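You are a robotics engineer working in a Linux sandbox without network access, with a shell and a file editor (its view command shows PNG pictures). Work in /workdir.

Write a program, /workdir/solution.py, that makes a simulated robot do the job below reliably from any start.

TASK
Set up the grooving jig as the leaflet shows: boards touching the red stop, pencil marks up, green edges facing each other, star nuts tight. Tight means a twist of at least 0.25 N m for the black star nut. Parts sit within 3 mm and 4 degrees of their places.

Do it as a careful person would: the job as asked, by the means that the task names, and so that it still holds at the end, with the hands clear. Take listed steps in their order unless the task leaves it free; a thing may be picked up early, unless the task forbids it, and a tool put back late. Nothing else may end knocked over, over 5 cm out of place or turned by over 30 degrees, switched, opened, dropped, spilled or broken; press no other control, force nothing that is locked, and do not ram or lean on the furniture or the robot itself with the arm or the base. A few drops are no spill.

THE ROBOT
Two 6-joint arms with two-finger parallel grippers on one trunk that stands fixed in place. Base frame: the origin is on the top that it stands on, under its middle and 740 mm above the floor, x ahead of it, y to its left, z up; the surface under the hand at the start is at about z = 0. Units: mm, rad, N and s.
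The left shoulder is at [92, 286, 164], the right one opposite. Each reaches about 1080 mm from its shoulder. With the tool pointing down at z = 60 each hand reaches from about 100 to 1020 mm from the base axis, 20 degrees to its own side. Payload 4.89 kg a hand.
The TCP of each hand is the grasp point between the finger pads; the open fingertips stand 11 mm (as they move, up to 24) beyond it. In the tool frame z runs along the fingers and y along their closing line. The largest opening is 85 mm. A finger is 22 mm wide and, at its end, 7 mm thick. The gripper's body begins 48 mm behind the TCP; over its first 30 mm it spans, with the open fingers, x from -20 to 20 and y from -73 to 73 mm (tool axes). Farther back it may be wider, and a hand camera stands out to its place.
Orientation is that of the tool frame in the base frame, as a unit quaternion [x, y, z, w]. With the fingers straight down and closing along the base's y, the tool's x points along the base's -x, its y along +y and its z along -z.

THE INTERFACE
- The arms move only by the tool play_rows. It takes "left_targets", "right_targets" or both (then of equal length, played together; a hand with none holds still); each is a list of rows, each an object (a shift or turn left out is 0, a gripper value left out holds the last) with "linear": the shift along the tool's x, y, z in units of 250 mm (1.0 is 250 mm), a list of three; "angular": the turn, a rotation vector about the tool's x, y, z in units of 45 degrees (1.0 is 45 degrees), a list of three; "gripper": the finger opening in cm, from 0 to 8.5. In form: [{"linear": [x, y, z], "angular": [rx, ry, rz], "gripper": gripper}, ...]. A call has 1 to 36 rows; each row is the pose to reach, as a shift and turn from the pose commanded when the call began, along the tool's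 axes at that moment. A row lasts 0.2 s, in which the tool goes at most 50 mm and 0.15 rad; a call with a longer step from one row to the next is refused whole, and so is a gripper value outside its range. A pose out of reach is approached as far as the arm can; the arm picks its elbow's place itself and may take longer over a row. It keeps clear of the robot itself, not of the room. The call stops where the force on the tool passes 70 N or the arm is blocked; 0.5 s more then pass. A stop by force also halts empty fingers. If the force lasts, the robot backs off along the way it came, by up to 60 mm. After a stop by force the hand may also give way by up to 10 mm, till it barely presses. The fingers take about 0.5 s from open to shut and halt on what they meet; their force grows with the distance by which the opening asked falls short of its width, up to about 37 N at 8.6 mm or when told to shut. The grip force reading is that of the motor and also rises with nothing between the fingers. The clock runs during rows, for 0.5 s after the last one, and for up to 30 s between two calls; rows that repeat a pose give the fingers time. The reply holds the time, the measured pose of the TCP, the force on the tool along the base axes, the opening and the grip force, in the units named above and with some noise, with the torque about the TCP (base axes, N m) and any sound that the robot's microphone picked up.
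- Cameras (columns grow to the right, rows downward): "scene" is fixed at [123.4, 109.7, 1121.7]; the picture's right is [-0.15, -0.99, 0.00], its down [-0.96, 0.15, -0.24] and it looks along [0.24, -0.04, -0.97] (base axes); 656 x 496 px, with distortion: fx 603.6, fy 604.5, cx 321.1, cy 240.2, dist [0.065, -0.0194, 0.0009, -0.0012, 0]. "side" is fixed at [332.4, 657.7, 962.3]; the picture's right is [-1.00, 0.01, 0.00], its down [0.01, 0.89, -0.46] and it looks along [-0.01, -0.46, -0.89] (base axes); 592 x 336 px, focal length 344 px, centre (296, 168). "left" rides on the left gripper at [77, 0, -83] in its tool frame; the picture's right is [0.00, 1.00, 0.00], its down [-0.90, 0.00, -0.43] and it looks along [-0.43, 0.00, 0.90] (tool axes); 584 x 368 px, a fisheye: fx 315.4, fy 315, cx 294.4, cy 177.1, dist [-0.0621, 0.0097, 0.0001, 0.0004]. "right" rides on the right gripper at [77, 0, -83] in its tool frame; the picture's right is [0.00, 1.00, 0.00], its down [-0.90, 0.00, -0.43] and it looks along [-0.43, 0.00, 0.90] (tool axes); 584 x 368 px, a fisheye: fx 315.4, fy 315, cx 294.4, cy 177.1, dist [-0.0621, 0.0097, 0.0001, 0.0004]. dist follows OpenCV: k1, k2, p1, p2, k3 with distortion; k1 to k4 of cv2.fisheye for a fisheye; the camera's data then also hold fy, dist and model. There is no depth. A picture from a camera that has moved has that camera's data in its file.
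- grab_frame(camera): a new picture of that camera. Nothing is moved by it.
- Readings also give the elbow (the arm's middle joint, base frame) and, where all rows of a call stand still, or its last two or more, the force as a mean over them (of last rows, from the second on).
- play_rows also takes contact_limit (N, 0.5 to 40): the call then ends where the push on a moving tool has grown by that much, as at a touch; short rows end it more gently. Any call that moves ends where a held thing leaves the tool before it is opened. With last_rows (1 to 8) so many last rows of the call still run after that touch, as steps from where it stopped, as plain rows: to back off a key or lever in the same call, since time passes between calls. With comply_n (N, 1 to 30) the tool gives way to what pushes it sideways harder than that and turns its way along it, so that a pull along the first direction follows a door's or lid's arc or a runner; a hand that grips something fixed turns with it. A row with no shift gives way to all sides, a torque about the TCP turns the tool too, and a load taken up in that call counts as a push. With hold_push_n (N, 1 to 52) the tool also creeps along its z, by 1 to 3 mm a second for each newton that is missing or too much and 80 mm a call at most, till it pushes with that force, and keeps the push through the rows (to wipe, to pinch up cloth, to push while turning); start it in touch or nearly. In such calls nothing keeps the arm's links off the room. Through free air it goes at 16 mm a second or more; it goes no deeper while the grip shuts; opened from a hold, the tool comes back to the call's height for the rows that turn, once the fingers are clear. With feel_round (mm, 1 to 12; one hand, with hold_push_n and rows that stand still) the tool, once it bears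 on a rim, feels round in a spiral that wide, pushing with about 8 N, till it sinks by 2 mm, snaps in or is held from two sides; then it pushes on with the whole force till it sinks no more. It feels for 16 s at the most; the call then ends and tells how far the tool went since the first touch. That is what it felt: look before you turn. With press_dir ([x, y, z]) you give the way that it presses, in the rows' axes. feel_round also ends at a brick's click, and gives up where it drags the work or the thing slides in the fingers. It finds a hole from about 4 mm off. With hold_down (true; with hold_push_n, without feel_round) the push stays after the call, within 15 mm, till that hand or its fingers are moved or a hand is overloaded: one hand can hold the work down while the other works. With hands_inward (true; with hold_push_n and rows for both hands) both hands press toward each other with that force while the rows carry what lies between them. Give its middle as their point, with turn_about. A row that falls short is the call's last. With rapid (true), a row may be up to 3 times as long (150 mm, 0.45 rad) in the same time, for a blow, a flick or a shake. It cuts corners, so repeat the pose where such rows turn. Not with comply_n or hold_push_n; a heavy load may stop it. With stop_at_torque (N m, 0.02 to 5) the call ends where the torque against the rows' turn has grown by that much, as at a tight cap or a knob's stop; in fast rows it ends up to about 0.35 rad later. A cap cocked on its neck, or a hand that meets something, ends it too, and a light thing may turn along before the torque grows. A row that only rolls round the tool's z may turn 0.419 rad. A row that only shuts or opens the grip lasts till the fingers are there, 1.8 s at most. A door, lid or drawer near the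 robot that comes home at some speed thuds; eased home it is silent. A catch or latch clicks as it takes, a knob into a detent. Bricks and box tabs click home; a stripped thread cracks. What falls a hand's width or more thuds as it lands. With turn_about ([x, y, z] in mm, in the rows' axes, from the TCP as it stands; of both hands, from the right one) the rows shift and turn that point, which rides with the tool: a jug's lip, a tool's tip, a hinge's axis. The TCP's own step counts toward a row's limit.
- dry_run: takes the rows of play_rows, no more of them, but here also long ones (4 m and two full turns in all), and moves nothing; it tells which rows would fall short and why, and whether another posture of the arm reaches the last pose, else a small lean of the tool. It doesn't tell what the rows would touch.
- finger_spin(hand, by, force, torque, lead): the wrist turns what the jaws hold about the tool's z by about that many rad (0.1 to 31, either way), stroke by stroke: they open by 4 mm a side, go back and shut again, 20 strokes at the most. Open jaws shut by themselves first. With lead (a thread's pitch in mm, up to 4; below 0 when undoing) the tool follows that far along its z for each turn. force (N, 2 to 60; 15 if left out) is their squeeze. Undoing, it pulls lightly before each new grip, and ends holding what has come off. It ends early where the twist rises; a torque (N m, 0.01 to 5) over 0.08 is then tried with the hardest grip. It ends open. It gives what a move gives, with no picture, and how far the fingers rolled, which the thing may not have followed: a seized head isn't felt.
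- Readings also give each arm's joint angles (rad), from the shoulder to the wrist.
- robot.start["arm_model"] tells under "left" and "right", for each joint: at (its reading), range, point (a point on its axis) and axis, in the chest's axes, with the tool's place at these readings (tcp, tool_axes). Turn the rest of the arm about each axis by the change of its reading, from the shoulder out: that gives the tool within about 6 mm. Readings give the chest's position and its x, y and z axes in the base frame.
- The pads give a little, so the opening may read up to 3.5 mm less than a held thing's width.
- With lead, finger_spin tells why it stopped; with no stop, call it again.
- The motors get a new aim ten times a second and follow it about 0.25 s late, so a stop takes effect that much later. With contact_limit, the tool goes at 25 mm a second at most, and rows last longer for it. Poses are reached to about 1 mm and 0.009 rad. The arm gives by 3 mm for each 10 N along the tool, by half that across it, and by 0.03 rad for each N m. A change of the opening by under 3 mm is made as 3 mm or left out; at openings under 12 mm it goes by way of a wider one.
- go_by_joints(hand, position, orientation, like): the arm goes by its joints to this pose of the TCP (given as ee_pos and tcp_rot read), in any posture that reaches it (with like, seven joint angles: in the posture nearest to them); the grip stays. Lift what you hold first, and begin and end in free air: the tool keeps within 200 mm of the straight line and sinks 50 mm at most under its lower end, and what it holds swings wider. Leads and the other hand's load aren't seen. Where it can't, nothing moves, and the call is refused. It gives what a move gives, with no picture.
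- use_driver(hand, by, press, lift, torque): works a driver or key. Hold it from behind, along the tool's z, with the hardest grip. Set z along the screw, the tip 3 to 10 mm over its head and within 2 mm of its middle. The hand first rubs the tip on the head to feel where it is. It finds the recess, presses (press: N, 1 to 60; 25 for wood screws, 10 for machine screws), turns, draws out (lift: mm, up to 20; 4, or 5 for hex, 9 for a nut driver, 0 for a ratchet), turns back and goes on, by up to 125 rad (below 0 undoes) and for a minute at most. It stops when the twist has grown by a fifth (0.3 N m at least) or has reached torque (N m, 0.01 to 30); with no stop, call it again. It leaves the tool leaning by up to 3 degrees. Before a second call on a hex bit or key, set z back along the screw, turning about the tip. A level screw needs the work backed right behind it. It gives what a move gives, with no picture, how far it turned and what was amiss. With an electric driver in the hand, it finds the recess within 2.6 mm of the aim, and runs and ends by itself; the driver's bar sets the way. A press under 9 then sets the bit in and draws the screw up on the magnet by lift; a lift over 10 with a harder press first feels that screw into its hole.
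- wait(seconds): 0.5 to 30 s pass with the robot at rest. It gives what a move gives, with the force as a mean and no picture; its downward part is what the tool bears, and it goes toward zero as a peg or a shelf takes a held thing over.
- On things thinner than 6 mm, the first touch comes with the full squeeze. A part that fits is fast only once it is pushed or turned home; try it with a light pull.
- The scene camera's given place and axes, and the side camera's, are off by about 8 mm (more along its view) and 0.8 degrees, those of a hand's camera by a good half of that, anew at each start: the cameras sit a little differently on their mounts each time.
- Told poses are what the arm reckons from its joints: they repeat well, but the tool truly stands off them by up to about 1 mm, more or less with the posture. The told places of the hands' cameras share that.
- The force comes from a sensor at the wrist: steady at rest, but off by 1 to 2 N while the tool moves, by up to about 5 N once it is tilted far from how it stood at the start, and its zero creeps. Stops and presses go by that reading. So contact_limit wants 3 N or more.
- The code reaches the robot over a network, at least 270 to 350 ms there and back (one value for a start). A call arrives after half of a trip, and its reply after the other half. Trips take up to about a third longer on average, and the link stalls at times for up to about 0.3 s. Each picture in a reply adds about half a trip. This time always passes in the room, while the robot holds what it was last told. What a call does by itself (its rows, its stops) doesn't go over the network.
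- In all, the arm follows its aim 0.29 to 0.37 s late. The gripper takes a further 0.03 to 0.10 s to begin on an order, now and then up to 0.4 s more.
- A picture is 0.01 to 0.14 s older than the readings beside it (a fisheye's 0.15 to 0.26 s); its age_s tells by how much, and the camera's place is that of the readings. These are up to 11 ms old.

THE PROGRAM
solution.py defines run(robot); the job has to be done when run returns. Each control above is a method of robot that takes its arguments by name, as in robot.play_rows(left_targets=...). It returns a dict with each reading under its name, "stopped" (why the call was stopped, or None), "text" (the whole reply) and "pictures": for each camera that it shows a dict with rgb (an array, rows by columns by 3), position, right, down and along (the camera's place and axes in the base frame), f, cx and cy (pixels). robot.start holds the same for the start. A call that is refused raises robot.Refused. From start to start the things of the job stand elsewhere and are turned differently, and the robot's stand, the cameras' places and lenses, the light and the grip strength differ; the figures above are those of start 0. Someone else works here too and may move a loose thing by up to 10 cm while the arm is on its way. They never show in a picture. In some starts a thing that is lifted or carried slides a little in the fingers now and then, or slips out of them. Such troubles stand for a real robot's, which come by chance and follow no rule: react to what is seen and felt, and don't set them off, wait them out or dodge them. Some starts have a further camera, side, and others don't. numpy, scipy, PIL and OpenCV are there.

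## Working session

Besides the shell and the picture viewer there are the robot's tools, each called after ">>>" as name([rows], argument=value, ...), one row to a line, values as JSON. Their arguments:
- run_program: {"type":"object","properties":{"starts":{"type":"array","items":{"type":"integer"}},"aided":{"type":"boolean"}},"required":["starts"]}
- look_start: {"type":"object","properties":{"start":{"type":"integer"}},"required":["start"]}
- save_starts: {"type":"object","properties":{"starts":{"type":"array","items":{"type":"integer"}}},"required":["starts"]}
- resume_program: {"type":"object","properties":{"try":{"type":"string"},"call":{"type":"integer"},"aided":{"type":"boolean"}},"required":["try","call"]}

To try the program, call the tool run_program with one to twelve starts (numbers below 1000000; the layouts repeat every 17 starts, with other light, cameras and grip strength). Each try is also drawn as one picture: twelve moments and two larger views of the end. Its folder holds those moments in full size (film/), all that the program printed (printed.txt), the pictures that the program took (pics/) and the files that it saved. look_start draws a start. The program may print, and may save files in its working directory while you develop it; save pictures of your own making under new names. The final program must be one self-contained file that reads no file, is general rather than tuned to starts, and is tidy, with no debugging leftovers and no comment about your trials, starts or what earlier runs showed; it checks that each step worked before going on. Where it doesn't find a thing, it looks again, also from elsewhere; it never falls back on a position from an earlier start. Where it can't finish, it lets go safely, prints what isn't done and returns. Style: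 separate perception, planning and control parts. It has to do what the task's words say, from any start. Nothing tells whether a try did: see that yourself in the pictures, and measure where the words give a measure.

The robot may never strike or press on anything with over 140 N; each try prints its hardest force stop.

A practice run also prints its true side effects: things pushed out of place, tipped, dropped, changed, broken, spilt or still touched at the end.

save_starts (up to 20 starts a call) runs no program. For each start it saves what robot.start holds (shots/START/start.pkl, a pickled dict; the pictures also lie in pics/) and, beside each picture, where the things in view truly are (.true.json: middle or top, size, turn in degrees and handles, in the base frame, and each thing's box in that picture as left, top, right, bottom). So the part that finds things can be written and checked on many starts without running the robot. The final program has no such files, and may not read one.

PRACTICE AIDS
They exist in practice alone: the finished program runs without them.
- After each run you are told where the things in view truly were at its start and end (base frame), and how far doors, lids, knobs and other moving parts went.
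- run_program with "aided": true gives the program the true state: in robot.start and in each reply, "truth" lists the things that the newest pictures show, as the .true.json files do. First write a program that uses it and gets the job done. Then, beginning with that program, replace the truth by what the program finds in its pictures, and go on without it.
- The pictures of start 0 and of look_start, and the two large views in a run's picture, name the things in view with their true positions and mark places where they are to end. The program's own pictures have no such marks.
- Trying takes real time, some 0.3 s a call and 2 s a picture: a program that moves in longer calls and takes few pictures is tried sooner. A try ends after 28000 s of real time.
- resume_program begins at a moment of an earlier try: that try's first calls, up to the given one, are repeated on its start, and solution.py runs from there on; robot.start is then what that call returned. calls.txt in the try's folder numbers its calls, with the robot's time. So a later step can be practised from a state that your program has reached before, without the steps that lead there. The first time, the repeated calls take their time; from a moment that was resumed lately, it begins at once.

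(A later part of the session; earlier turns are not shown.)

```bash
cd /workdir && cat src/a_head.py src/d_control.py; cat exp_w.py; grep RES runs/024_start102/log.txt runs/024_start84/log.txt | cut -d: -f2- | head -80
```

```text
"""Sets up the grooving jig: two boards, two fence strips, two guide rails, four washers, four star nuts.

Units are mm, rad, N and s. A pose is a 4 x 4 matrix in the robot's base frame.
The file has five parts: geometry, perception, planning, control and the job itself.
"""
import contextlib
import itertools
from collections import Counter
from dataclasses import dataclass
from functools import cached_property

import cv2
import numpy as np
from scipy import ndimage
from scipy.spatial.transform import Rotation


# ======================================================================================
# Geometry
# ======================================================================================

UP = np.array([0.0, 0.0, 1.0])


def rigid(position=(0, 0, 0), turn=(0, 0, 0)):
    """The pose with this position and this rotation vector."""
    pose = np.eye(4)
    pose[:3, :3] = cv2.Rodrigues(np.asarray(turn, float))[0]
    pose[:3, 3] = position
    return pose


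def level(x=0.0, y=0.0, z=0.0, yaw=0.0):
    return rigid((x, y, z), (0, 0, yaw))


def inverse(pose):
    back = np.eye(4)
    back[:3, :3] = pose[:3, :3].T
    back[:3, 3] = -pose[:3, :3].T @ pose[:3, 3]
    return back


def carry(pose, points):
    return np.asarray(points, float) @ pose[:3, :3].T + pose[:3, 3]


def shifted(pose, shift):
    moved = pose.copy()
    moved[:3, 3] += shift
    return moved


def turn_of(pose):
    return Rotation.from_matrix(pose[:3, :3]).as_rotvec()


def yaw_of(pose):
    return np.arctan2(pose[1, 0], pose[0, 0])


def tilt_of(pose):
    return np.arccos(np.clip(pose[2, 2], -1, 1))


def wrap(angle, period=2 * np.pi):
    return (angle + period / 2) % period - period / 2


def length(vectors):
    return np.linalg.norm(vectors, axis=-1)


def unit(vectors):
    return vectors / np.maximum(length(vectors), 1e-9)[..., None]


def heading(angle):
    return np.stack([np.cos(angle), np.sin(angle), np.zeros_like(angle)], -1)


def turn_between(start, end):
    """The shortest rotation vector that takes one unit vector to another."""
    axis = np.cross(start, end)
    if length(axis) < 1e-6 and np.dot(start, end) < 0:
        return np.pi * unit(np.cross(start, (0.6, 0.8, 0.1)))
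    return unit(axis) * np.arctan2(length(axis), np.dot(start, end))


def leant(pose, axis):
    """The pose, turned no more than it takes to bring its z onto `axis`."""
    return rigid(pose[:3, 3], turn_between(pose[:3, 2], axis)) @ shifted(pose, -pose[:3, 3])


# ---------------------------------------------------------------------------- the hand

FINGERS_DOWN = np.diag([-1.0, 1.0, -1.0, 1.0])
CAMERA_LEAN = np.radians(25.45)
CAMERA_BLOCK = ((20, -28, -120), (100, 28, -68))
FULL_GAP, FINGER_HALF = 85.0, 11.0


def tool_pose(position, yaw=0.0, pitch=0.0):
    """Fingers down; the camera looks toward `yaw`, and `pitch` lifts the fingers that way."""
    return rigid(position, (0, 0, yaw)) @ rigid(turn=(0, -pitch, 0)) @ FINGERS_DOWN


def tip_reach(gap):
    """How far the fingertips stand beyond the TCP at this opening."""
    return float(np.interp(gap, (0, 10, 24, 36, 52, 70, 85), (23.8, 24.0, 23.7, 22.9, 20.5, 15.8, 11.3)))


def slant_of(tool):
    """How far the fingers point away from straight down."""
    return np.pi - tilt_of(tool)


def hand_blocks(gap):
    """The gripper as boxes (low corner, high corner) in the tool frame."""
    tip, half = tip_reach(gap), gap / 2
    blocks = [((-20, -46 - 0.32 * gap, -78), (20, 46 + 0.32 * gap, -48)),
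              ((-38, -45, -142), (38, 45, -78))]
    for low, high, width, inner, outer in ((-5.5, 0, FINGER_HALF, 0, 7), (-24, -5.5, FINGER_HALF, 0, 13),
                                           (-38, -24, FINGER_HALF, 0, 15), (-48 - tip, -38, 20, -2, 33)):
        blocks.append(((-width, half + inner, tip + low), (width, half + outer, tip + high)))
        blocks.append(((-width, -half - outer, tip + low), (width, -half - inner, tip + high)))
    return np.array(blocks, float)


# ---------------------------------------------------------------------------- the kit
# The jig's frame lies on its top, midway between the studs, with x toward the red stop.

JIG_TOP = 18.0
JIG_HALF, JIG_ENDS = (185.0, 105.0), (-179.9, 190.1)
BENCH_HALF, BENCH_BACK = 615.0, 455.0    # from the jig to the bench's ends, and to the wall behind it
STOP_FACE, STOP_BACK, STOP_HALF, STOP_HEIGHT = 160.5, 180.5, 50.0, 14.0
STUD_X, STUD_Y, STUD_RADIUS, STUD_HEIGHT = 62.55, 71.3, 4.0, 37.0
CORNER_SIGNS = np.array([(1, 1, 0), (1, -1, 0), (-1, 1, 0), (-1, -1, 0)], float)
STUDS = CORNER_SIGNS * (STUD_X, STUD_Y, 0)
SCREWS = [(x, y, 0) for x in (-162.1, 172.3) for y in (-88.1, 88.1)]


@dataclass(eq=False)
class Kind:
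    """A kind of part. Its frame lies in the middle of its top, with x along it."""
    name: str
    length: float
    width: float
    thickness: float
    material: str = ""
    hole_offset: float = 0.0
    mark: tuple = ()      # a material, and the spots where it shows only if the part lies the right way round
    discs: tuple = ()     # what a round part is made of: (radius, top, bottom)
    ridges: tuple = ()

    @property
    def block(self):
        return np.array([(-self.length / 2, -self.width / 2, -self.thickness), (self.length / 2, self.width / 2, 0)])

    @property
    def middle(self):
        """The middle of what the fingers hold."""
        return (self.discs[0][2] if self.discs else -self.thickness) / 2 * UP

    def solids(self, pose):
        """The part as (frame, boxes in that frame) pairs."""
        if not self.discs:
            return [(pose, [self.block, *self.ridges])]
        blocks = [((-radius, -0.35 * radius, bottom), (radius, 0.35 * radius, top)) for radius, top, bottom in self.discs]
        return [(pose @ level(yaw=turn * np.pi / 4), blocks) for turn in range(4)]

    def underside(self, pose):
        """The height of the part's lowest point."""
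        if not self.discs:
            return carry(pose, list(itertools.product(*self.block.T)))[:, 2].min()
        return pose[2, 3] + min(height * pose[2, 2] - radius * length(pose[2, :2])
                                for radius, *heights in self.discs for height in heights)


BOARD = Kind("board", 320, 52, 16, "maple", mark=("maple", [(x, y, 0) for x in (-147, -149, -151) for y in (-1, 0, 1)]))
STRIP = Kind("fence strip", 240, 36, 16, "walnut", STUD_X)
RAIL = Kind("guide rail", 192, 40, 12, "beech", STUD_Y, ("green", [(x, -17, 0) for x in range(-90, 91, 10)]))
WASHER = Kind("washer", 24, 24, 2, discs=((12, 0, -2),))
NUT = Kind("star nut", 39.5, 39.5, 25, discs=((19.75, 0, -13), (9.5, -13, -25)))
HARDWARE_BOARD = Kind("hardware board", 400, 52, 9, "plywood",
                      ridges=tuple(((x - 3, -18, 0), (x + 3, 18, 8)) for x in (-66, -22, 22, 66)))
HOLE_RADIUS, GREEN_BAND, PENCIL_SPACING, THREAD_PITCH = 4.5, 6.0, 36.0, 1.25
LEAFLET_WIDTH, LEAFLET_LENGTH, LEAFLET_SLOPE = 420.0, 297.0, np.radians(63)


# ======================================================================================
# Control
# ======================================================================================

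ROW_SHIFT, ROW_TURN, ROWS_PER_CALL = 45.0, 0.14, 36


class Setback(Exception):
    """Something did not go as planned."""


class Hand:
    """One arm with its gripper and camera. Moves are given as poses of the tool."""

    def __init__(self, rig, side):
        self.rig, self.side = rig, side
        self.lens = Lens(rig.robot.start["pictures"][side])
        self.arm = ArmModel(rig.robot.start["arm_model"][side], rig.robot.start["chest position"])
        self.aim, self.grip = self.pose, None

    def read(self, name):
        return self.rig.reply[f"{self.side}_{name}"]

    @property
    def pose(self):
        return rigid(self.read("ee_pos"), Rotation.from_quat(self.read("tcp_rot")).as_rotvec())

    @property
    def gap(self):
        return self.read("finger_gap")

    @property
    def holds(self):
        return self.grip is not None and abs(self.gap - self.grip.part.kind.width) < 5

    def track_aim(self, goal):
        """Rows count from the pose last commanded, which the arm meets but for a little friction."""
        miss = inverse(goal) @ self.pose
        share = 0.25 if length(miss[:3, 3]) < 0.9 and length(turn_of(miss)) < 0.008 else 1.0
        self.aim = goal @ rigid(share * miss[:3, 3], share * turn_of(miss))

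    def play(self, poses, gap=None, **options):
        """Runs through the poses, one a row; tells why it stopped, or None."""
        for first in range(0, len(poses), ROWS_PER_CALL):
            batch = poses[first:first + ROWS_PER_CALL]
            steps = inverse(poses[first - 1] if first else self.aim) @ np.array(batch)
            opening = {} if gap is None else {"gripper": float(np.clip(gap, 0, FULL_GAP)) / 10}
            rows = [{"linear": (step[:3, 3] / 250).tolist(), "angular": (turn_of(step) / (np.pi / 4)).tolist(), **opening}
                    for step in steps]
            stopped = self.rig.call("play_rows", **{f"{self.side}_targets": rows}, **options)["stopped"]
            self.track_aim(batch[-1])
            if stopped:
                return stopped
        return None

    def move(self, *goals, gap=None, step=ROW_SHIFT):
        """Goes through the goals in free air; an arm that lags is given time."""
        for way in (goals, goals[-1:]):
            stopped = self.play(self.arm.rows_through([self.aim, *way], step, ROW_TURN) + [way[-1]], gap)
            miss = inverse(way[-1]) @ self.pose
            if stopped:
                raise Setback(stopped)
            if length(miss[:3, 3]) < 6 and length(turn_of(miss)) < 0.06:
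                return
        raise Setback("the arm did not get there")

    def feel(self, goal, force=4.0, step=4.0):
        """Moves gently toward the goal; tells whether something stopped the tool."""
        return bool(self.play(self.arm.rows_through([self.aim, goal], step, ROW_TURN), contact_limit=force))

    def rise(self, height, gap=None):
        self.move(shifted(self.aim, height * UP), gap=gap, step=25)

    def set_gap(self, gap):
        self.play([self.aim] * 2, gap)

    def feel_for_hole(self, force):
        self.play([self.aim] * 3, hold_push_n=force, feel_round=3)
        self.aim = self.pose

    def wipe(self, shift, force):
        """Moves the tool along a surface while it presses on it."""
        self.play(self.arm.rows_through([self.aim, shifted(self.aim, shift)], 4, ROW_TURN), hold_push_n=force)
        self.aim = self.pose

    def spin(self, angle, torque):
        """Turns a nut with the fingers; tells how far they rolled and whether the twist reached the torque."""
        reply = self.rig.call("finger_spin", hand=self.side, by=angle, force=15, torque=torque,
                              lead=THREAD_PITCH * np.sign(angle))
        self.aim = self.pose
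        return abs(reply["fingers rolled"]), "torque asked for" in (reply["stopped"] or "")

    def look(self):
        data = self.rig.call("grab_frame", camera=self.side)["pictures"][self.side]
        return Picture(data, self.lens, self.pose, self.gap, self.rig.arm_balls())


class Rig:
    """The robot, its newest readings and its two hands."""

    def __init__(self, robot):
        self.robot, self.reply = robot, robot.start
        self.hands = {side: Hand(self, side) for side in PARKED}

    def call(self, name, **arguments):
        try:
            reply = getattr(self.robot, name)(**arguments)
        except self.robot.Refused as refusal:
            raise Setback(f"the robot refused: {refusal}") from refusal
        self.reply = {**self.reply, **reply}
        return reply

    def arm_balls(self, sides=PARKED):
        return np.concatenate([self.hands[side].arm.balls(self.hands[side].pose[None])[0] for side in sides])
def run(robot):
    import builtins
    try:
        job=Job(robot); w=job.worker; sc=w.scene; pl=w.planner
        w.get_bearings()
        rng=np.random.default_rng(int(robot.start['pictures']['left']['rgb'].astype(int).sum()))
        def tru(near):
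            ws=[t for t in w.rig.reply.get('truth',[]) if 'washer' in t['name']]
            ws=[t for t in ws if length(np.array(t['centre'][:2])-near[:2])<90]
            return min(ws,key=lambda t:length(np.array(t['centre'][:2])-near[:2]))['centre'] if ws else None
        for _ in range(4):
          if w.rig.reply['time_s']>1150: break
          slot=sc.slots_of(WASHER)[0]; places=[sc.jig@slot.pose@level(yaw=t) for t in slot.turns]
          part=pl.handiest(sc.loose(WASHER),places); w.examine(part)
          grip=pl.transfer(part,places)[0]; hand=w.take(grip)
          w.set_down(hand,pl.resting_place(grip)); part.pose[2,3]=2
          w.examine(part); yaw0=None; bad=0
          while w.rig.reply['time_s']<1250 and bad<6:
           try:
            pitch=rng.choice([-30,-40,-40,-50]); off=rng.choice([-3,-1.2,-0.3]); ask=rng.choice([21,19.5,17.5,13]); dx=rng.choice([-2,0,2]); start=30
            pr=np.radians(pitch); corner=-np.sign(pitch)*11
            def G(yaw): return tool_pose(part.middle*(1,1,0)+dx*heading(yaw),yaw,pr)@rigid((corner,0,-tip_reach(24)))
            for yaw in ([] if yaw0 is None else [yaw0])+list(np.radians((0,45,-45,90,-90,135,-135,180))):
                if pl.reaches(hand.side,shifted(G(yaw),4*UP),start,part): break
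            else: bad+=1; continue
            yaw0=yaw
            w.travel(hand,shifted(G(yaw),30*UP),start)
            p=measure_again(WASHER,hand.look(),part.pose)
            if p is None:
                t=tru(part.middle); bad+=1
                if t is None: note('PRINT lost'); break
                part.pose=level(t[0],t[1],2); continue
            bad=0; part.pose=level(*p[:2,3],2); goal=G(yaw)
            hand.move(shifted(goal,5*UP))
            hand.feel(shifted(goal,-4*UP),step=2)
            z0=hand.pose[2,3]
            hand.play([shifted(hand.aim,off*UP)]*2); f1=hand.read('force')[2]
            hand.play([hand.aim]*2,ask); z1=hand.pose[2,3]; f2=hand.read('force')[2]; g1=hand.gap; gf=hand.read('grip_force')
            up=shifted(hand.aim,26*UP)
            hand.play(hand.arm.rows_through([hand.aim,up],25,0.1)); hand.look(); t1=tru(part.middle)
            held1=t1 is not None and t1[2]>12; held2=False
            if held1:
                a=shifted(up,35*UP+8*heading(yaw)); b=shifted(up,35*UP-8*heading(yaw))
                s=hand.play(([a,a,b,b,up,up]*6)[:36]) or hand.play([up]*15); hand.look(); t1=tru(part.middle)
                held2=t1 is not None and t1[2]>12
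                if held2: hand.play(hand.arm.rows_through([hand.aim,shifted(goal,1.5*UP)],10,0.1)); hand.set_gap(30)
            if not held2 and t1 is not None and length(np.array(t1[:2])-part.middle[:2])>2: part.pose=level(t1[0],t1[1],2)
            note('RES',hand.side[0],pitch,off,ask,dx,'%.1f %.1f %.1f %.1f %.1f %.0f'%(z0-goal[2,3],f1,f2,z1-z0,g1,gf),int(held1),int(held2))
           except Setback as e: note('PRINT',e); hand.rise(30); bad+=1
          sc.parts.remove(part); hand.rise(80)
    except Exception: note(_tb.format_exc()); builtins.print(_tb.format_exc()[-500:])
RES r -40 -0.3 13.0 0 0.1 1.7 3.7 0.5 22.4 41 1 1
RES r -40 -3.0 13.0 -2 -0.3 10.1 13.0 0.6 22.4 42 1 1
RES r -40 -3.0 21.0 2 -0.0 10.6 1.8 0.2 21.3 0 0 0
RES r -50 -0.3 21.0 0 0.0 1.2 2.1 0.5 22.4 40 0 0
RES r -30 -1.2 17.5 -2 -0.1 3.8 7.3 0.4 22.4 22 1 1
RES r -50 -1.2 21.0 -2 -0.1 4.2 4.8 0.2 22.4 2 0 0
RES r -50 -3.0 17.5 2 -0.4 10.5 10.2 0.5 22.4 28 1 1
RES r -30 -0.3 21.0 2 -0.0 1.1 4.0 0.5 22.1 3 1 1
RES r -30 -0.3 13.0 -2 -0.1 1.5 4.2 0.4 22.1 43 1 1
RES r -40 -3.0 19.5 0 -0.2 9.7 9.7 0.3 22.4 16 1 1
RES r -40 -0.3 13.0 0 -0.2 1.0 4.3 0.4 22.1 42 1 1
RES r -40 -3.0 19.5 -2 -0.1 10.8 9.5 0.2 22.1 16 1 1
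RES r -50 -0.3 13.0 2 0.0 1.9 5.5 0.4 22.1 42 1 1
RES r -40 -0.3 21.0 0 0.2 1.9 2.6 0.3 22.1 5 1 1
RES r -40 -0.3 17.5 -2 -0.1 1.4 4.3 0.5 22.1 23 1 1
RES r -50 -3.0 21.0 -2 -0.1 12.2 2.2 0.2 22.1 9 1 1
RES r -40 -0.3 13.0 2 -0.1 1.7 3.5 0.4 22.1 35 1 1
RES r -40 -3.0 17.5 2 -0.1 11.5 11.6 0.3 22.1 25 1 1
RES r -50 -3.0 21.0 -2 -0.1 12.0 12.8 0.2 22.1 3 1 1
RES r -30 -3.0 19.5 0 -0.3 9.9 10.5 0.7 22.1 20 1 1
RES r -50 -0.3 17.5 -2 0.0 1.9 5.4 0.3 22.1 24 1 1
RES r -50 -1.2 19.5 -2 -0.2 5.1 7.8 0.2 22.1 21 1 1
RES r -50 -1.2 17.5 -2 -0.1 4.6 7.5 0.2 22.1 25 1 1
RES r -50 -0.3 17.5 0 -0.3 1.7 4.6 0.3 22.1 24 1 1
RES r -40 -1.2 21.0 0 -0.1 4.1 5.3 0.6 22.1 3 1 1
RES r -30 -0.3 13.0 -2 -0.2 1.4 3.8 0.5 22.1 42 1 0
RES r -40 -0.3 13.0 2 -0.0 1.7 2.9 0.5 12.7 0 0 0
RES r -40 -3.0 21.0 2 -0.3 10.1 11.1 0.5 22.4 2 0 0
RES r -40 -1.2 13.0 -2 0.1 3.6 6.2 0.4 22.1 41 0 0
RES r -50 -0.3 21.0 2 -0.2 1.1 2.4 0.3 22.1 5 0 0
RES r -40 -1.2 13.0 -2 -0.2 4.4 7.4 0.4 22.1 39 0 0
RES r -50 -1.2 17.5 2 -0.4 3.6 8.4 0.6 22.1 27 0 0
RES r -30 -0.3 19.5 0 -0.0 0.7 4.3 0.5 22.1 16 0 0
RES r -40 -1.2 13.0 0 -0.0 3.6 4.9 0.4 22.1 34 0 0
RES r -50 -0.3 21.0 2 -0.2 1.5 1.7 0.4 22.1 5 0 0
RES r -50 -1.2 13.0 0 0.1 4.8 7.2 0.0 22.1 35 0 0
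RES r -50 -1.2 13.0 -2 -0.2 3.7 7.4 0.3 22.1 42 0 0
RES r -50 -1.2 21.0 -2 -0.2 4.6 6.8 0.4 22.1 4 0 0
RES r -30 -3.0 13.0 2 -0.1 9.4 11.4 0.6 22.1 39 0 0
RES r -40 -3.0 13.0 -2 -0.1 10.4 9.7 0.4 22.1 40 0 0
RES r -40 -1.2 17.5 2 -0.0 3.7 6.6 0.3 22.1 27 0 0
RES r -30 -0.3 21.0 0 -0.1 0.5 3.2 0.5 22.1 3 0 0
RES r -30 -1.2 21.0 2 -0.0 3.7 4.3 0.5 22.1 4 0 0
RES r -30 -0.3 17.5 -2 -0.1 0.6 2.9 0.4 22.1 24 0 0
RES r -40 -3.0 19.5 2 -0.1 10.6 9.7 0.3 22.1 21 0 0
RES r -30 -0.3 17.5 2 -0.2 0.9 3.7 0.7 22.1 21 0 0
RES r -50 -0.3 17.5 0 -0.3 0.9 3.0 0.4 22.1 24 0 0
RES r -40 -3.0 17.5 -2 -0.3 10.0 9.1 0.6 22.1 24 0 0
RES r -30 -1.2 19.5 -2 -0.1 2.9 5.4 0.4 22.1 21 0 0
RES r -40 -1.2 17.5 0 -0.3 3.2 6.4 0.4 22.1 27 0 0
RES r -40 -1.2 17.5 0 -0.0 4.2 6.3 0.1 22.1 26 0 0
RES r -50 -3.0 19.5 2 -0.1 9.8 9.7 0.3 22.1 21 0 0
RES r -50 -0.3 17.5 0 -0.1 1.3 4.1 0.2 22.1 24 0 0
RES r -40 -1.2 19.5 2 -0.1 4.0 7.1 0.4 22.1 17 0 0
RES r -30 -1.2 21.0 2 -0.0 2.8 4.5 0.5 22.1 1 0 0
RES r -50 -1.2 21.0 0 -0.1 4.0 1.0 0.5 22.1 3 0 0
RES r -50 -1.2 13.0 0 0.0 4.3 7.2 0.2 22.1 42 0 0
RES r -50 -0.3 17.5 -2 -0.1 3.4 4.1 0.4 22.1 27 0 0
RES r -50 -3.0 19.5 2 -0.3 9.3 9.4 0.8 20.8 2 0 0
RES r -30 -1.2 21.0 -2 -0.1 2.5 3.7 0.4 20.8 0 0 0
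RES r -30 -1.2 17.5 2 -0.1 2.6 6.5 0.5 20.8 6 0 0
RES r -50 -3.0 19.5 2 -0.2 9.1 7.8 0.6 21.4 2 0 0
RES r -50 -0.3 17.5 0 0.0 -0.8 3.1 0.3 20.1 3 0 0
RES r -50 -3.0 13.0 0 0.1 9.2 8.8 0.4 9.2 3 0 0
RES r -50 -1.2 21.0 0 -0.1 2.8 3.7 0.4 23.1 4 0 0
RES r -50 -0.3 13.0 0 -0.1 -0.9 0.7 0.9 22.4 16 1 1
RES r -40 -3.0 19.5 2 0.1 9.6 10.6 0.1 22.4 3 1 1
RES r -40 -0.3 19.5 2 -0.0 -0.9 0.8 0.4 22.1 6 0 0
RES r -50 -3.0 13.0 0 -0.1 9.4 9.0 0.3 22.4 17 1 1
RES r -40 -0.3 17.5 0 -0.1 -0.5 2.4 0.3 22.4 19 1 1
RES r -50 -0.3 19.5 -2 0.0 -0.9 0.1 0.3 22.1 5 1 1
RES r -30 -0.3 21.0 -2 -0.0 -0.4 1.2 0.4 22.1 2 1 1
RES r -40 -1.2 17.5 -2 0.1 2.8 6.0 0.4 22.1 19 1 1
RES r -30 -3.0 21.0 0 0.1 9.8 10.6 0.3 22.1 4 1 1
RES r -40 -1.2 13.0 -2 -0.0 2.5 4.1 0.4 22.1 17 1 0
RES r -40 -1.2 17.5 0 0.1 2.9 6.1 0.3 22.8 18 0 0
RES r -40 -0.3 19.5 -2 -0.1 -0.7 1.0 0.5 22.4 4 0 0
RES r -30 -3.0 13.0 2 -0.0 9.4 9.4 0.5 22.4 18 1 1
RES r -40 -1.2 19.5 0 0.2 2.4 3.4 0.3 22.1 4 1 1
RES r -40 -3.0 19.5 0 -0.0 9.8 11.0 0.3 22.1 4 1 1
```

```bash
cd /workdir && for s in 102 84; do echo == $s; grep -c RES runs/024_start$s/log.txt; grep -E "RES|PRINT" runs/024_start$s/log.txt | awk '{printf "%s", ($1=="RES"||$2=="RES") ? $(NF-1)$NF" " : "["$0"] "}'; echo; done; grep -n RES runs/024_start102/log.txt | sed -n '24,30p'; cat dbg.py
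```

```text
== 102
58
11 11 00 00 11 00 11 11 11 11 11 11 11 11 11 11 11 11 11 11 11 11 11 11 11 10 00 [PRINT lost] 00 00 00 00 00 00 00 00 00 00 00 00 00 00 00 00 00 00 00 00 00 00 00 00 00 00 00 00 00 00 00 
== 84
44
00 00 00 00 00 00 00 11 11 00 11 11 11 11 11 11 10 00 00 11 11 11 11 11 11 11 11 11 11 11 11 11 11 11 11 11 11 10 11 11 11 11 11 11 
465:RES r -50 -0.3 17.5 0 -0.3 1.7 4.6 0.3 22.1 24 1 1
481:RES r -40 -1.2 21.0 0 -0.1 4.1 5.3 0.6 22.1 3 1 1
494:RES r -30 -0.3 13.0 -2 -0.2 1.4 3.8 0.5 22.1 42 1 0
505:RES r -40 -0.3 13.0 2 -0.0 1.7 2.9 0.5 12.7 0 0 0
559:RES r -40 -3.0 21.0 2 -0.3 10.1 11.1 0.5 22.4 2 0 0
570:RES r -40 -1.2 13.0 -2 0.1 3.6 6.2 0.4 22.1 41 0 0
581:RES r -50 -0.3 21.0 2 -0.2 1.1 2.4 0.3 22.1 5 0 0


# ---- debugging harness (not part of the solution)
import pickle as _pk, time as _tm, traceback as _tb
np.set_printoptions(precision=2,suppress=True,linewidth=220)
_LOG=[]; _PICS=[]; _G={}
_LOGF=[]
def note(*a):
    if not _LOGF: _LOGF.append(open('log.txt','w',buffering=1))
    _LOGF[0].write(' '.join(str(x) for x in a)+'\n')
def keep(*a):
    with open('dump.pkl','ab') as f: _pk.dump(a,f)
def _fmt(v):
    if isinstance(v,np.ndarray) and v.shape==(4,4): return '<%s y%.2f t%.2f>'%(' '.join('%.2f'%x for x in v[:3,3]),np.degrees(yaw_of(v)),np.degrees(min(tilt_of(v),np.pi-tilt_of(v)) if _G.get('fold') else tilt_of(v)))
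    if isinstance(v,Slot): return 'slot:'+v.kind.name+str(v.pose[:2,3].round())
    if isinstance(v,(tuple,list)): return '('+', '.join(_fmt(x) for x in v[:10])+')'
    if isinstance(v,(float,np.floating)): return '%.2f'%v
    if isinstance(v,Kind): return v.name
    if isinstance(v,Part): return v.kind.name+_fmt(v.pose)
    if isinstance(v,Grip): return 'Grip(%s %s hold%s o%.0f)'%(v.side,_fmt(v.part),_fmt(v.hold),v.opening)
    if isinstance(v,Hand): return v.side
    if isinstance(v,Picture): return 'pic%s'%getattr(v,'n','')
    if isinstance(v,(str,int,bool,np.bool_,type(None))): return str(v)[:160]
    if isinstance(v,np.ndarray) and v.size<8: return str(v)
    return type(v).__name__
_call=Rig.call
def _c(self,name,**k):
    _G['n']=_G.get('n',0)+1
    try: r=_call(self,name,**k)
    except Exception as e: note('  #%d'%_G['n'],name,'REFUSED',e); raise
    if 'truth' in r and r['truth']:
        keep('truth',_G['n'],[{q:t[q] for q in t if q in('name','centre','yaw','tilt')} for t in r['truth']])
    if name!='grab_frame':
        side=k.get('hand') or ('left' if 'left_targets' in k else 'right'); h=self.hands[side]; rows=k.get(side+'_targets',[])
        o={a:b for a,b in k.items() if not a.endswith('targets') and a!='hand'}
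        note('  #%d t%.1f'%(_G['n'],self.reply['time_s']),name if name!='play_rows' else '',side[0],'%dr'%len(rows),o or '',_fmt(h.pose),'F',np.array(h.read('force')),'T',np.array(h.read('ft_torque')),'gap',h.gap,h.read('grip_force'),('STOP '+r['stopped'][:150]) if r.get('stopped') else '')
        extra=[l for l in r.get('text','').split('\n') if l.strip() and not l.startswith(('left_','right_','time_s','chest','stopped'))]
        extra=[l for l in extra if 'joints allow' not in l]
        if extra: note('      TEXT',' | '.join(extra)[:500])
    return r
Rig.call=_c
_look=Hand.look
def _l(self):
    p=_look(self); p.n=len(_PICS); p.side=self.side; _PICS.append(0); keep('pic',dict(raw=cv2.imencode('.png',p.raw.astype(np.uint8))[1],told=p.told,tool=p.tool,gap=p.gap,balls=p.arm_balls,side=p.side),dict(focal=p.lens.focal,centre=p.lens.centre,terms=p.lens.terms,correction=p.lens.correction,tint=p.lens.table_tint)); note('  #%d look %s pic%d'%(_G['n'],self.side,p.n),_fmt(p.tool)); return p
Hand.look=_l
def trace(owner,*names):
    for name in names:
        get=(lambda n:owner.get(n)) if isinstance(owner,dict) else (lambda n:getattr(owner,n,None))
        if get(name) is None: continue
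        def mk(f,name):
            def w(*a,**k):
                args=', '.join(_fmt(x) for x in a[(0 if isinstance(owner,dict) else 1):])
                if not isinstance(owner,dict): note('>',name,args)
                t=_tm.process_time()
                try: r=f(*a,**k)
                except Setback as e: note('! Setback in',name,e); raise
                if isinstance(owner,dict): note('  =',name,args,'->',_fmt(r),'%.1fs'%(_tm.process_time()-t))
                elif r is not None: note('<',name,_fmt(r))
                return r
            return w
        w=mk(get(name),name)
        if isinstance(owner,dict): owner[name]=w
        else: setattr(owner,name,w)
trace(globals(),'find_jig','find_leaflet','calibrate','find_flat','find_round','fit_held_flat','fit_lying','refit_round','measure_lying','measure_again','measure_placed')
_fj=fit_jig
def fit_jig(p,g,parts):
    r=_fj(p,g,parts); note('  = fit_jig',_fmt(inverse(g)@r)); return r
trace(Worker,'take','line_up','set_down','push','press','release','slip_over_studs','lay','drag')
trace(Scout,'search','examine')
trace(Planner,'regrip','drag')
trace(Job,'see_to','see_on_stud','square_boards','unscrew','fingers_round','recover')
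_ins=Scout.inspect
def _i(self,*a):
    r=_ins(self,*a); note('INSPECT',' '.join(p.kind.name[-5:]+_fmt(inverse(self.scene.jig)@p.pose) for p in self.scene.placed if not p.kind.discs),'unseen',len(r[1])); return r
Scout.inspect=_i
_ts=Scout.take_stock
def _t(self,p):
    _ts(self,p); keep('extra',dict(jig=self.scene.jig,leaflet=self.scene.leaflet)); note('STOCK',' '.join(p.kind.name[-5:]+'(%.0f %.0f %.0f y%.0f t%.0f)'%(*p.pose[:3,3],np.degrees(yaw_of(p.pose)),np.degrees(tilt_of(p.pose))) for p in self.scene.parts if not p.placed))
Scout.take_stock=_t
_go=Scout.go
def _g(self,hand,goal,gap=None):
    try: _go(self,hand,goal,gap)
    except Setback as e:
        if 'free way' in str(e): note('NOWAY',hand.side,_fmt(hand.aim),_fmt(goal)); keep('noway',_G['n'],hand.side,hand.aim,goal,hand.gap,gap,hand.grip and (hand.grip.part.kind.name,hand.grip.hold),self.scene.things(hand.grip and hand.grip.part),self.rig.arm_balls([OTHER_SIDE[hand.side]]))
        raise
Scout.go=_g
def print(*a): note('PRINT',*a)
```

```bash
cd /workdir && sed -n 545,585p runs/024_start102/log.txt | cut -c1-220; cat sh.py tr.py
```

```text
  #415 look right pic108 <540.60 -191.90 80.90 y180.00 t179.51>
  #416 t902.1  r 14r  <540.30 -191.80 80.60 y-90.08 t179.84> F [-0.1  0.4  0.4] T [-0.04  0.   -0.01] gap 85.3 0.1 
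  #417 look right pic109 <540.30 -191.80 80.60 y-90.08 t179.84>
  = measure_lying washer, (pic108, pic109), <540.00 -192.00 2.00 y-29.93 t0.00> -> <539.96 -192.09 3.27 y87.46 t0.00> 0.3s
  #418 t907.8  r 19r  <548.70 -192.50 55.20 y-179.57 t140.38> F [-0.1 -0.6  0.4] T [ 0.08 -0.03  0.  ] gap 30.4 0.1 
  #419 look right pic110 <548.70 -192.50 55.20 y-179.57 t140.38>
  = refit_round washer, (pic110), <539.96 -192.09 3.27 y87.46 t0.00>, ndarray, (2, 2, 0.50, 0.01, 0.01, 0.01) -> (<539.87 -191.79 3.30 y87.46 t0.08>, 1.18) 0.1s
  = measure_again washer, pic110, <539.96 -192.09 3.27 y87.46 t0.00> -> <539.87 -191.79 3.30 y87.46 t0.08> 0.1s
  #420 t909.8  r 2r  <548.40 -191.90 30.50 y179.90 t140.01> F [-0.1 -0.6  0.7] T [ 0.09 -0.06  0.01] gap 30.4 0.0 
  #421 t911.9  r 6r {'contact_limit': 4.0} <548.60 -191.80 24.90 y179.95 t139.87> F [ 0.2 -1.1  1.4] T [ 0.15  0.01 -0.04] gap 30.4 0.0 STOP stopped in row 6 (right hand): the force on the tool changed by as much as was 
  #422 t913.3  r 2r  <548.70 -191.80 24.80 y-179.86 t139.76> F [-1.7 -1.4 10.1] T [ 0.17  0.11 -0.01] gap 30.4 0.0 
  #423 t914.9  r 2r  <549.50 -192.10 25.40 y-179.86 t139.76> F [-0.9 -2.4 11.1] T [ 0.09  0.02 -0.03] gap 22.4 2.0 
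  #424 t917.2  r 3r  <548.00 -192.10 48.30 y-179.86 t139.76> F [ 0.5 -0.9 -1.3] T [ 0.12  0.19 -0.04] gap 20.8 0.0 
  #425 look right pic111 <548.00 -192.10 48.30 y-179.86 t139.76>
RES r -40 -3.0 21.0 2 -0.3 10.1 11.1 0.5 22.4 2 0 0
  #426 t919.2  r 2r  <545.40 -191.50 54.80 y-179.86 t139.76> F [ 0.5 -1.6  0.1] T [ 0.2   0.05 -0.11] gap 29.6 0.1 
  #427 look right pic112 <545.40 -191.50 54.80 y-179.86 t139.76>
  = refit_round washer, (pic112), <539.87 -191.79 2.00 y0.00 t0.00>, ndarray, (2, 2, 0.50, 0.01, 0.01, 0.01) -> (<539.01 -191.36 2.13 y-0.00 t0.09>, 1.14) 0.1s
  = measure_again washer, pic112, <539.87 -191.79 2.00 y0.00 t0.00> -> <539.01 -191.36 2.13 y-0.00 t0.09> 0.1s
  #428 t921.3  r 2r  <543.60 -191.70 29.50 y-179.86 t140.12> F [ 0.2 -1.   0.2] T [ 0.13  0.02 -0.04] gap 29.6 0.0 
  #429 t923.3  r 6r {'contact_limit': 4.0} <544.60 -191.50 25.30 y-179.86 t140.12> F [ 0.1 -1.   1.2] T [ 0.1   0.02 -0.02] gap 29.6 0.0 STOP stopped in row 6 (right hand): the force on the tool changed by as much as was
  #430 t924.7  r 2r  <544.60 -191.50 25.20 y-179.86 t140.12> F [-0.5 -1.   3.6] T [ 0.11  0.03 -0.03] gap 29.6 0.0 
  #431 t926.6  r 2r  <544.80 -191.20 25.70 y179.76 t140.27> F [1.1 0.2 6.2] T [ 0.15  0.06 -0.02] gap 22.1 41.3 
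  #432 t928.2  r 3r  <544.20 -191.20 50.00 y179.71 t140.27> F [-0.1 -0.7 -0.5] T [ 0.08  0.05 -0.04] gap 22.1 41.3 
  #433 look right pic113 <544.20 -191.20 50.00 y179.71 t140.27>
RES r -40 -1.2 13.0 -2 0.1 3.6 6.2 0.4 22.1 41 0 0
  #434 t932.4  r 13r  <548.20 -200.40 53.70 y135.13 t129.94> F [ 1.2 -1.2  0. ] T [0.12 0.15 0.05] gap 30.4 0.2 
  #435 look right pic114 <548.20 -200.40 53.70 y135.13 t129.94>
  = refit_round washer, (pic114), <539.01 -191.36 2.00 y0.00 t0.00>, ndarray, (2, 2, 0.50, 0.01, 0.01, 0.01) -> (<538.49 -190.79 2.20 y-0.00 t0.12>, 1.17) 0.1s
  = measure_again washer, pic114, <539.01 -191.36 2.00 y0.00 t0.00> -> <538.49 -190.79 2.20 y-0.00 t0.12> 0.1s
  #436 t934.5  r 2r  <547.50 -199.40 28.50 y134.69 t129.71> F [ 0.3 -1.   1.3] T [ 0.01 -0.03  0.01] gap 30.4 0.0 
  #437 t936.5  r 6r {'contact_limit': 4.0} <547.50 -199.50 23.50 y134.91 t129.65> F [ 0.5 -0.6  1.7] T [0.12 0.04 0.02] gap 30.7 0.4 STOP stopped in row 6 (right hand): the force on the tool changed by as much as was ask
  #438 t938.0  r 2r  <547.50 -199.50 23.50 y134.79 t129.76> F [ 0.5 -0.7  1.1] T [0.09 0.03 0.02] gap 30.7 0.0 
  #439 t939.8  r 2r  <547.60 -199.60 23.80 y134.84 t129.69> F [ 0.9 -1.2  2.4] T [0.08 0.04 0.03] gap 22.1 5.1 
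  #440 t941.4  r 3r  <547.50 -199.70 49.00 y134.84 t129.69> F [ 0.6 -1.6 -0.3] T [ 0.19  0.11 -0.05] gap 22.1 5.0 
  #441 look right pic115 <547.50 -199.70 49.00 y134.84 t129.69>
RES r -50 -0.3 21.0 2 -0.2 1.1 2.4 0.3 22.1 5 0 0
  #442 t943.8  r 4r  <542.20 -194.10 55.30 y134.85 t140.21> F [ 1.  -1.1  0. ] T [0.15 0.14 0.02] gap 29.9 0.0 
  #443 look right pic116 <542.20 -194.10 55.30 y134.85 t140.21>
  = refit_round washer, (pic116), <538.49 -190.79 2.00 y0.00 t0.00>, ndarray, (2, 2, 0.50, 0.01, 0.01, 0.01) -> (<539.06 -190.49 2.01 y0.00 t0.08>, 1.15) 0.1s
  = measure_again washer, pic116, <538.49 -190.79 2.00 y0.00 t0.00> -> <539.06 -190.49 2.01 y0.00 t0.08> 0.1s
import sys
from dd import *
pics,T,ex=load(sys.argv[1]); ims=[]
for n in sys.argv[2:]:
    im=bgr(pics[int(n)]); cv2.putText(im,n,(5,20),0,.7,(0,255,255),2); ims.append(im)
while len(ims)%2: ims.append(ims[0]*0)
cv2.imwrite('v/a.png',np.vstack([np.hstack(ims[k:k+2]) for k in range(0,len(ims),2)]))
import sys,pickle,glob
T=__import__('dd').read(sys.argv[1])[2]; a,b=int(sys.argv[2]),int(sys.argv[3]); last={}
for n,t in T:
    if a<=n<=b:
        o=['%s y%d t%d'%([int(v) for v in x['centre']],x['yaw'],x.get('tilt',0)) for x in t if sys.argv[4] in x['name']]
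        new=[x for x in o if x not in last]
        for x in new: last[x]=1
        if new: print(n,*new)
```

```bash
cd /workdir && cat t_pinch.py; timeout 300 python3 t_pinch.py 2>&1 | tail -70
```

```text
import glob,re,sys,numpy as np
from solution import *
num=r'(-?\d+\.\d+)'
P=re.compile('<%s %s %s y%s t%s>'%((num,)*5))
for f in sorted(glob.glob('runs/01[7-9]*/log.txt')+glob.glob('runs/02*/log.txt')):
    if len(sys.argv)>1 and not re.search(sys.argv[1],f): continue
    L=open(f).read().split('\n')
    for k,l in enumerate(L):
        if l.startswith('> take') and 'washer' in l:
            w0,h=[list(map(float,m)) for m in P.findall(l)[:2]]
            if h[4]>170 : continue
            blk=[]
            for m in L[k+1:k+60]:
                if m.startswith('> take') or m.startswith('PRINT'): blk.append(m); break
                blk.append(m)
            ma=[m for m in blk if 'measure_again' in m]
            if len(ma)<2 or 'None' in ma[-1]: continue
            w=np.array(list(map(float,P.findall(ma[1])[-1])))
            i=blk.index(ma[1]); calls=[m for m in blk[i:] if m.startswith('  #') and 'look' not in m]
            if len(calls)<3: continue
            t=np.array(list(map(float,P.findall(calls[1])[0])))
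            gap=float(re.search(r'gap (\S+) (\S+)',calls[2]).group(1))
            # sign of the lean from the side on which the washer lies
            yaw=np.radians(t[3]); fw=-heading(yaw)
            lean=np.radians(180-t[4])*np.sign(-(w[:2]-t[:2])@heading(yaw)[:2]-0.0001) 
            best=None
            for s in (1,-1):
                T=tool_pose(t[:3],yaw+np.pi,s*np.radians(180-t[4])); c=carry(T,(-s*11,0,23.5)); 
                d=c-w[:3]
                if best is None or length(d[:2])<length(best[1][:2]): best=(s,d,T)
            s,d,T=best
            held=[m for m in blk[i:] if 'refit_round' in m]; hh=''
            if held:
                j=blk.index(held[0]); tt=np.array(list(map(float,P.findall(blk[j-1])[0]))); ww=np.array(list(map(float,P.findall(held[0])[-1])))
                T2=tool_pose(tt[:3],np.radians(tt[3])+np.pi,s*np.radians(180-tt[4])); c2=carry(T2,(-s*11,0,23.8)); e=c2-ww[:3]
                hh='held: along %.1f up %.1f tilt %.0f'%(e@heading(np.radians(tt[3])+np.pi),e[2],ww[4])
            end=blk[-1]; res='OK' if not end.startswith('PRINT') or 'INJ' in end or 'set up' in end else 'MISS' if 'get hold' in end else 'LEFT' if 'left the' in end else end[6:40]
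            print(f[5:16],l.split('(')[1][0],'pitch %3.0f'%(s*(180-t[4])),'wz %.1f'%w[2],'along %.1f across %.1f cz %.1f'%(d@heading(yaw+np.pi),d@heading(yaw+np.pi/2),d[2]),'gap',gap,res,hh)
017_start4/ r pitch  11 wz 9.3 along 7.4 across -2.2 cz 1.8 gap 14.4 MISS 
017_start4/ r pitch  15 wz 8.2 along 11.0 across 2.5 cz 3.9 gap 13.6 MISS 
017_start4/ r pitch  21 wz 9.9 along 9.6 across -7.7 cz 2.2 gap 14.0 MISS 
017_start4/ r pitch  22 wz 9.2 along 10.6 across 9.0 cz 3.3 gap 14.4 MISS 
017_start4/ r pitch  20 wz 7.8 along 14.7 across -1.5 cz 5.3 gap 14.4 MISS 
017_start4/ r pitch  27 wz 7.8 along 17.3 across 8.0 cz 7.0 gap 14.4 MISS 
017_start7/ r pitch  22 wz 7.7 along 15.5 across 5.6 cz 4.5 gap 13.9 MISS 
017_start7/ r pitch -42 wz 20.5 along -16.5 across -0.6 cz 12.4 gap 13.6 MISS 
017_start7/ l pitch -42 wz 3.1 along -16.4 across 0.0 cz 12.3 gap 13.9 MISS 
017_start7/ r pitch -42 wz 3.4 along -16.8 across -0.1 cz 11.4 gap 13.6 MISS 
017_start7/ l pitch -42 wz 3.0 along -16.4 across -0.2 cz 12.3 gap 13.6 MISS 
017_start7/ r pitch -42 wz 3.0 along -15.8 across 0.2 cz 11.9 gap 13.9 MISS 
017_start84 l pitch -35 wz 3.1 along -17.8 across 0.1 cz 9.5 gap 22.1 OK held: along -16.5 up 8.3 tilt 5
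017_start84 r pitch -35 wz 2.5 along -17.7 across 0.2 cz 10.0 gap 14.5 MISS 
019_start94 r pitch -40 wz 19.7 along -16.5 across 0.5 cz 9.1 gap 23.9 OK held: along -16.6 up 8.3 tilt 5
020_start87 r pitch -40 wz 19.7 along -17.0 across 0.6 cz 11.1 gap 22.1 OK held: along -13.9 up 11.6 tilt 5
020_start88 l pitch -40 wz 12.0 along -16.5 across 0.1 cz 10.4 gap 22.0 OK held: along -16.8 up 10.3 tilt 8
020_start97 r pitch -40 wz 2.9 along -16.5 across -0.1 cz 11.5 gap 22.0 OK held: along -16.6 up 11.1 tilt 5
020_start98 l pitch -40 wz 19.3 along -16.3 across 0.4 cz 11.4 gap 22.4 OK held: along -15.9 up 11.2 tilt 6
020_start98 l pitch  -0 wz 15.6 along -3.4 across 0.5 cz -3.3 gap 22.4 OK held: along -3.1 up -3.6 tilt 24
021_start10 l pitch -40 wz 48.9 along -16.9 across 0.4 cz 11.1 gap 22.4 OK held: along -16.6 up 10.8 tilt 7
021_start10 l pitch -40 wz 49.2 along -16.8 across -0.4 cz 10.9 gap 17.9 MISS 
021_start10 l pitch -40 wz 49.2 along -17.1 across 0.4 cz 11.2 gap 17.7 MISS 
021_start10 l pitch -40 wz 49.2 along -17.1 across 0.5 cz 11.2 gap 22.1 OK held: along -12.8 up 9.2 tilt 6
021_start10 l pitch -40 wz 49.3 along -16.4 across -0.0 cz 10.8 gap 16.9 MISS 
021_start10 r pitch -40 wz 49.0 along -16.9 across 0.2 cz 11.1 gap 22.4 OK held: along -16.4 up 11.0 tilt 7
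021_start11 r pitch -40 wz 20.4 along -16.9 across 0.2 cz 9.6 gap 22.4 OK held: along -16.6 up 8.9 tilt 6
021_start89 r pitch -40 wz 49.2 along -16.6 across 0.2 cz 10.8 gap 22.7 LEFT held: along -16.2 up 10.4 tilt 6
021_start89 r pitch -40 wz 3.4 along -16.3 across -0.3 cz 10.5 gap 15.7 MISS 
021_start96 l pitch -40 wz 11.7 along -16.4 across -0.4 cz 11.0 gap 22.4 LEFT held: along -16.6 up 11.8 tilt 6
021_start96 l pitch -40 wz 3.5 along -16.4 across -0.1 cz 10.6 gap 17.2 MISS 
021_start96 l pitch -40 wz 20.4 along -17.0 across -0.4 cz 10.6 gap 22.4 LEFT 
021_start96 l pitch -40 wz 12.7 along -15.8 across -0.3 cz 11.0 gap 17.2 MISS 
021_start96 l pitch -40 wz 12.0 along -16.8 across 0.0 cz 11.3 gap 22.4 LEFT held: along -14.4 up 10.3 tilt 6
021_start96 l pitch -40 wz 19.5 along -17.0 across -0.1 cz 8.4 gap 23.6 OK held: along -17.3 up 7.7 tilt 8
021_start96 l pitch -40 wz 3.2 along -17.0 across -0.1 cz 10.9 gap 22.4 LEFT 
021_start96 l pitch -40 wz 3.1 along -16.6 across 0.1 cz 11.0 gap 22.4 OK held: along -16.2 up 10.5 tilt 6
021_start96 l pitch -40 wz 3.0 along -14.8 across 0.4 cz 11.1 gap 18.4 MISS 
021_start96 l pitch -40 wz 2.9 along -16.0 across 0.1 cz 11.1 gap 22.4 LEFT 
021_start96 l pitch  22 wz 3.1 along 17.8 across -0.0 cz 5.8 gap 15.6 MISS 
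021_start96 l pitch -30 wz 2.7 along -16.4 across 0.0 cz 8.3 gap 17.2 MISS 
021_start96 l pitch -30 wz 2.6 along -18.5 across -0.0 cz 8.4 gap 17.2 MISS 
021_start96 l pitch  22 wz 2.7 along 17.5 across -0.4 cz 5.5 gap 18.4 MISS 
021_start99 l pitch -40 wz 19.5 along -16.0 across -0.7 cz 10.6 gap 22.3 OK held: along -16.4 up 10.0 tilt 6
021_start99 l pitch -50 wz 2.9 along -11.7 across -0.2 cz 14.1 gap 22.1 OK held: along -11.6 up 14.2 tilt 2
024_start99 l pitch -40 wz 20.4 along -16.6 across -0.0 cz 10.8 gap 22.3 OK held: along -16.2 up 11.2 tilt 6
```

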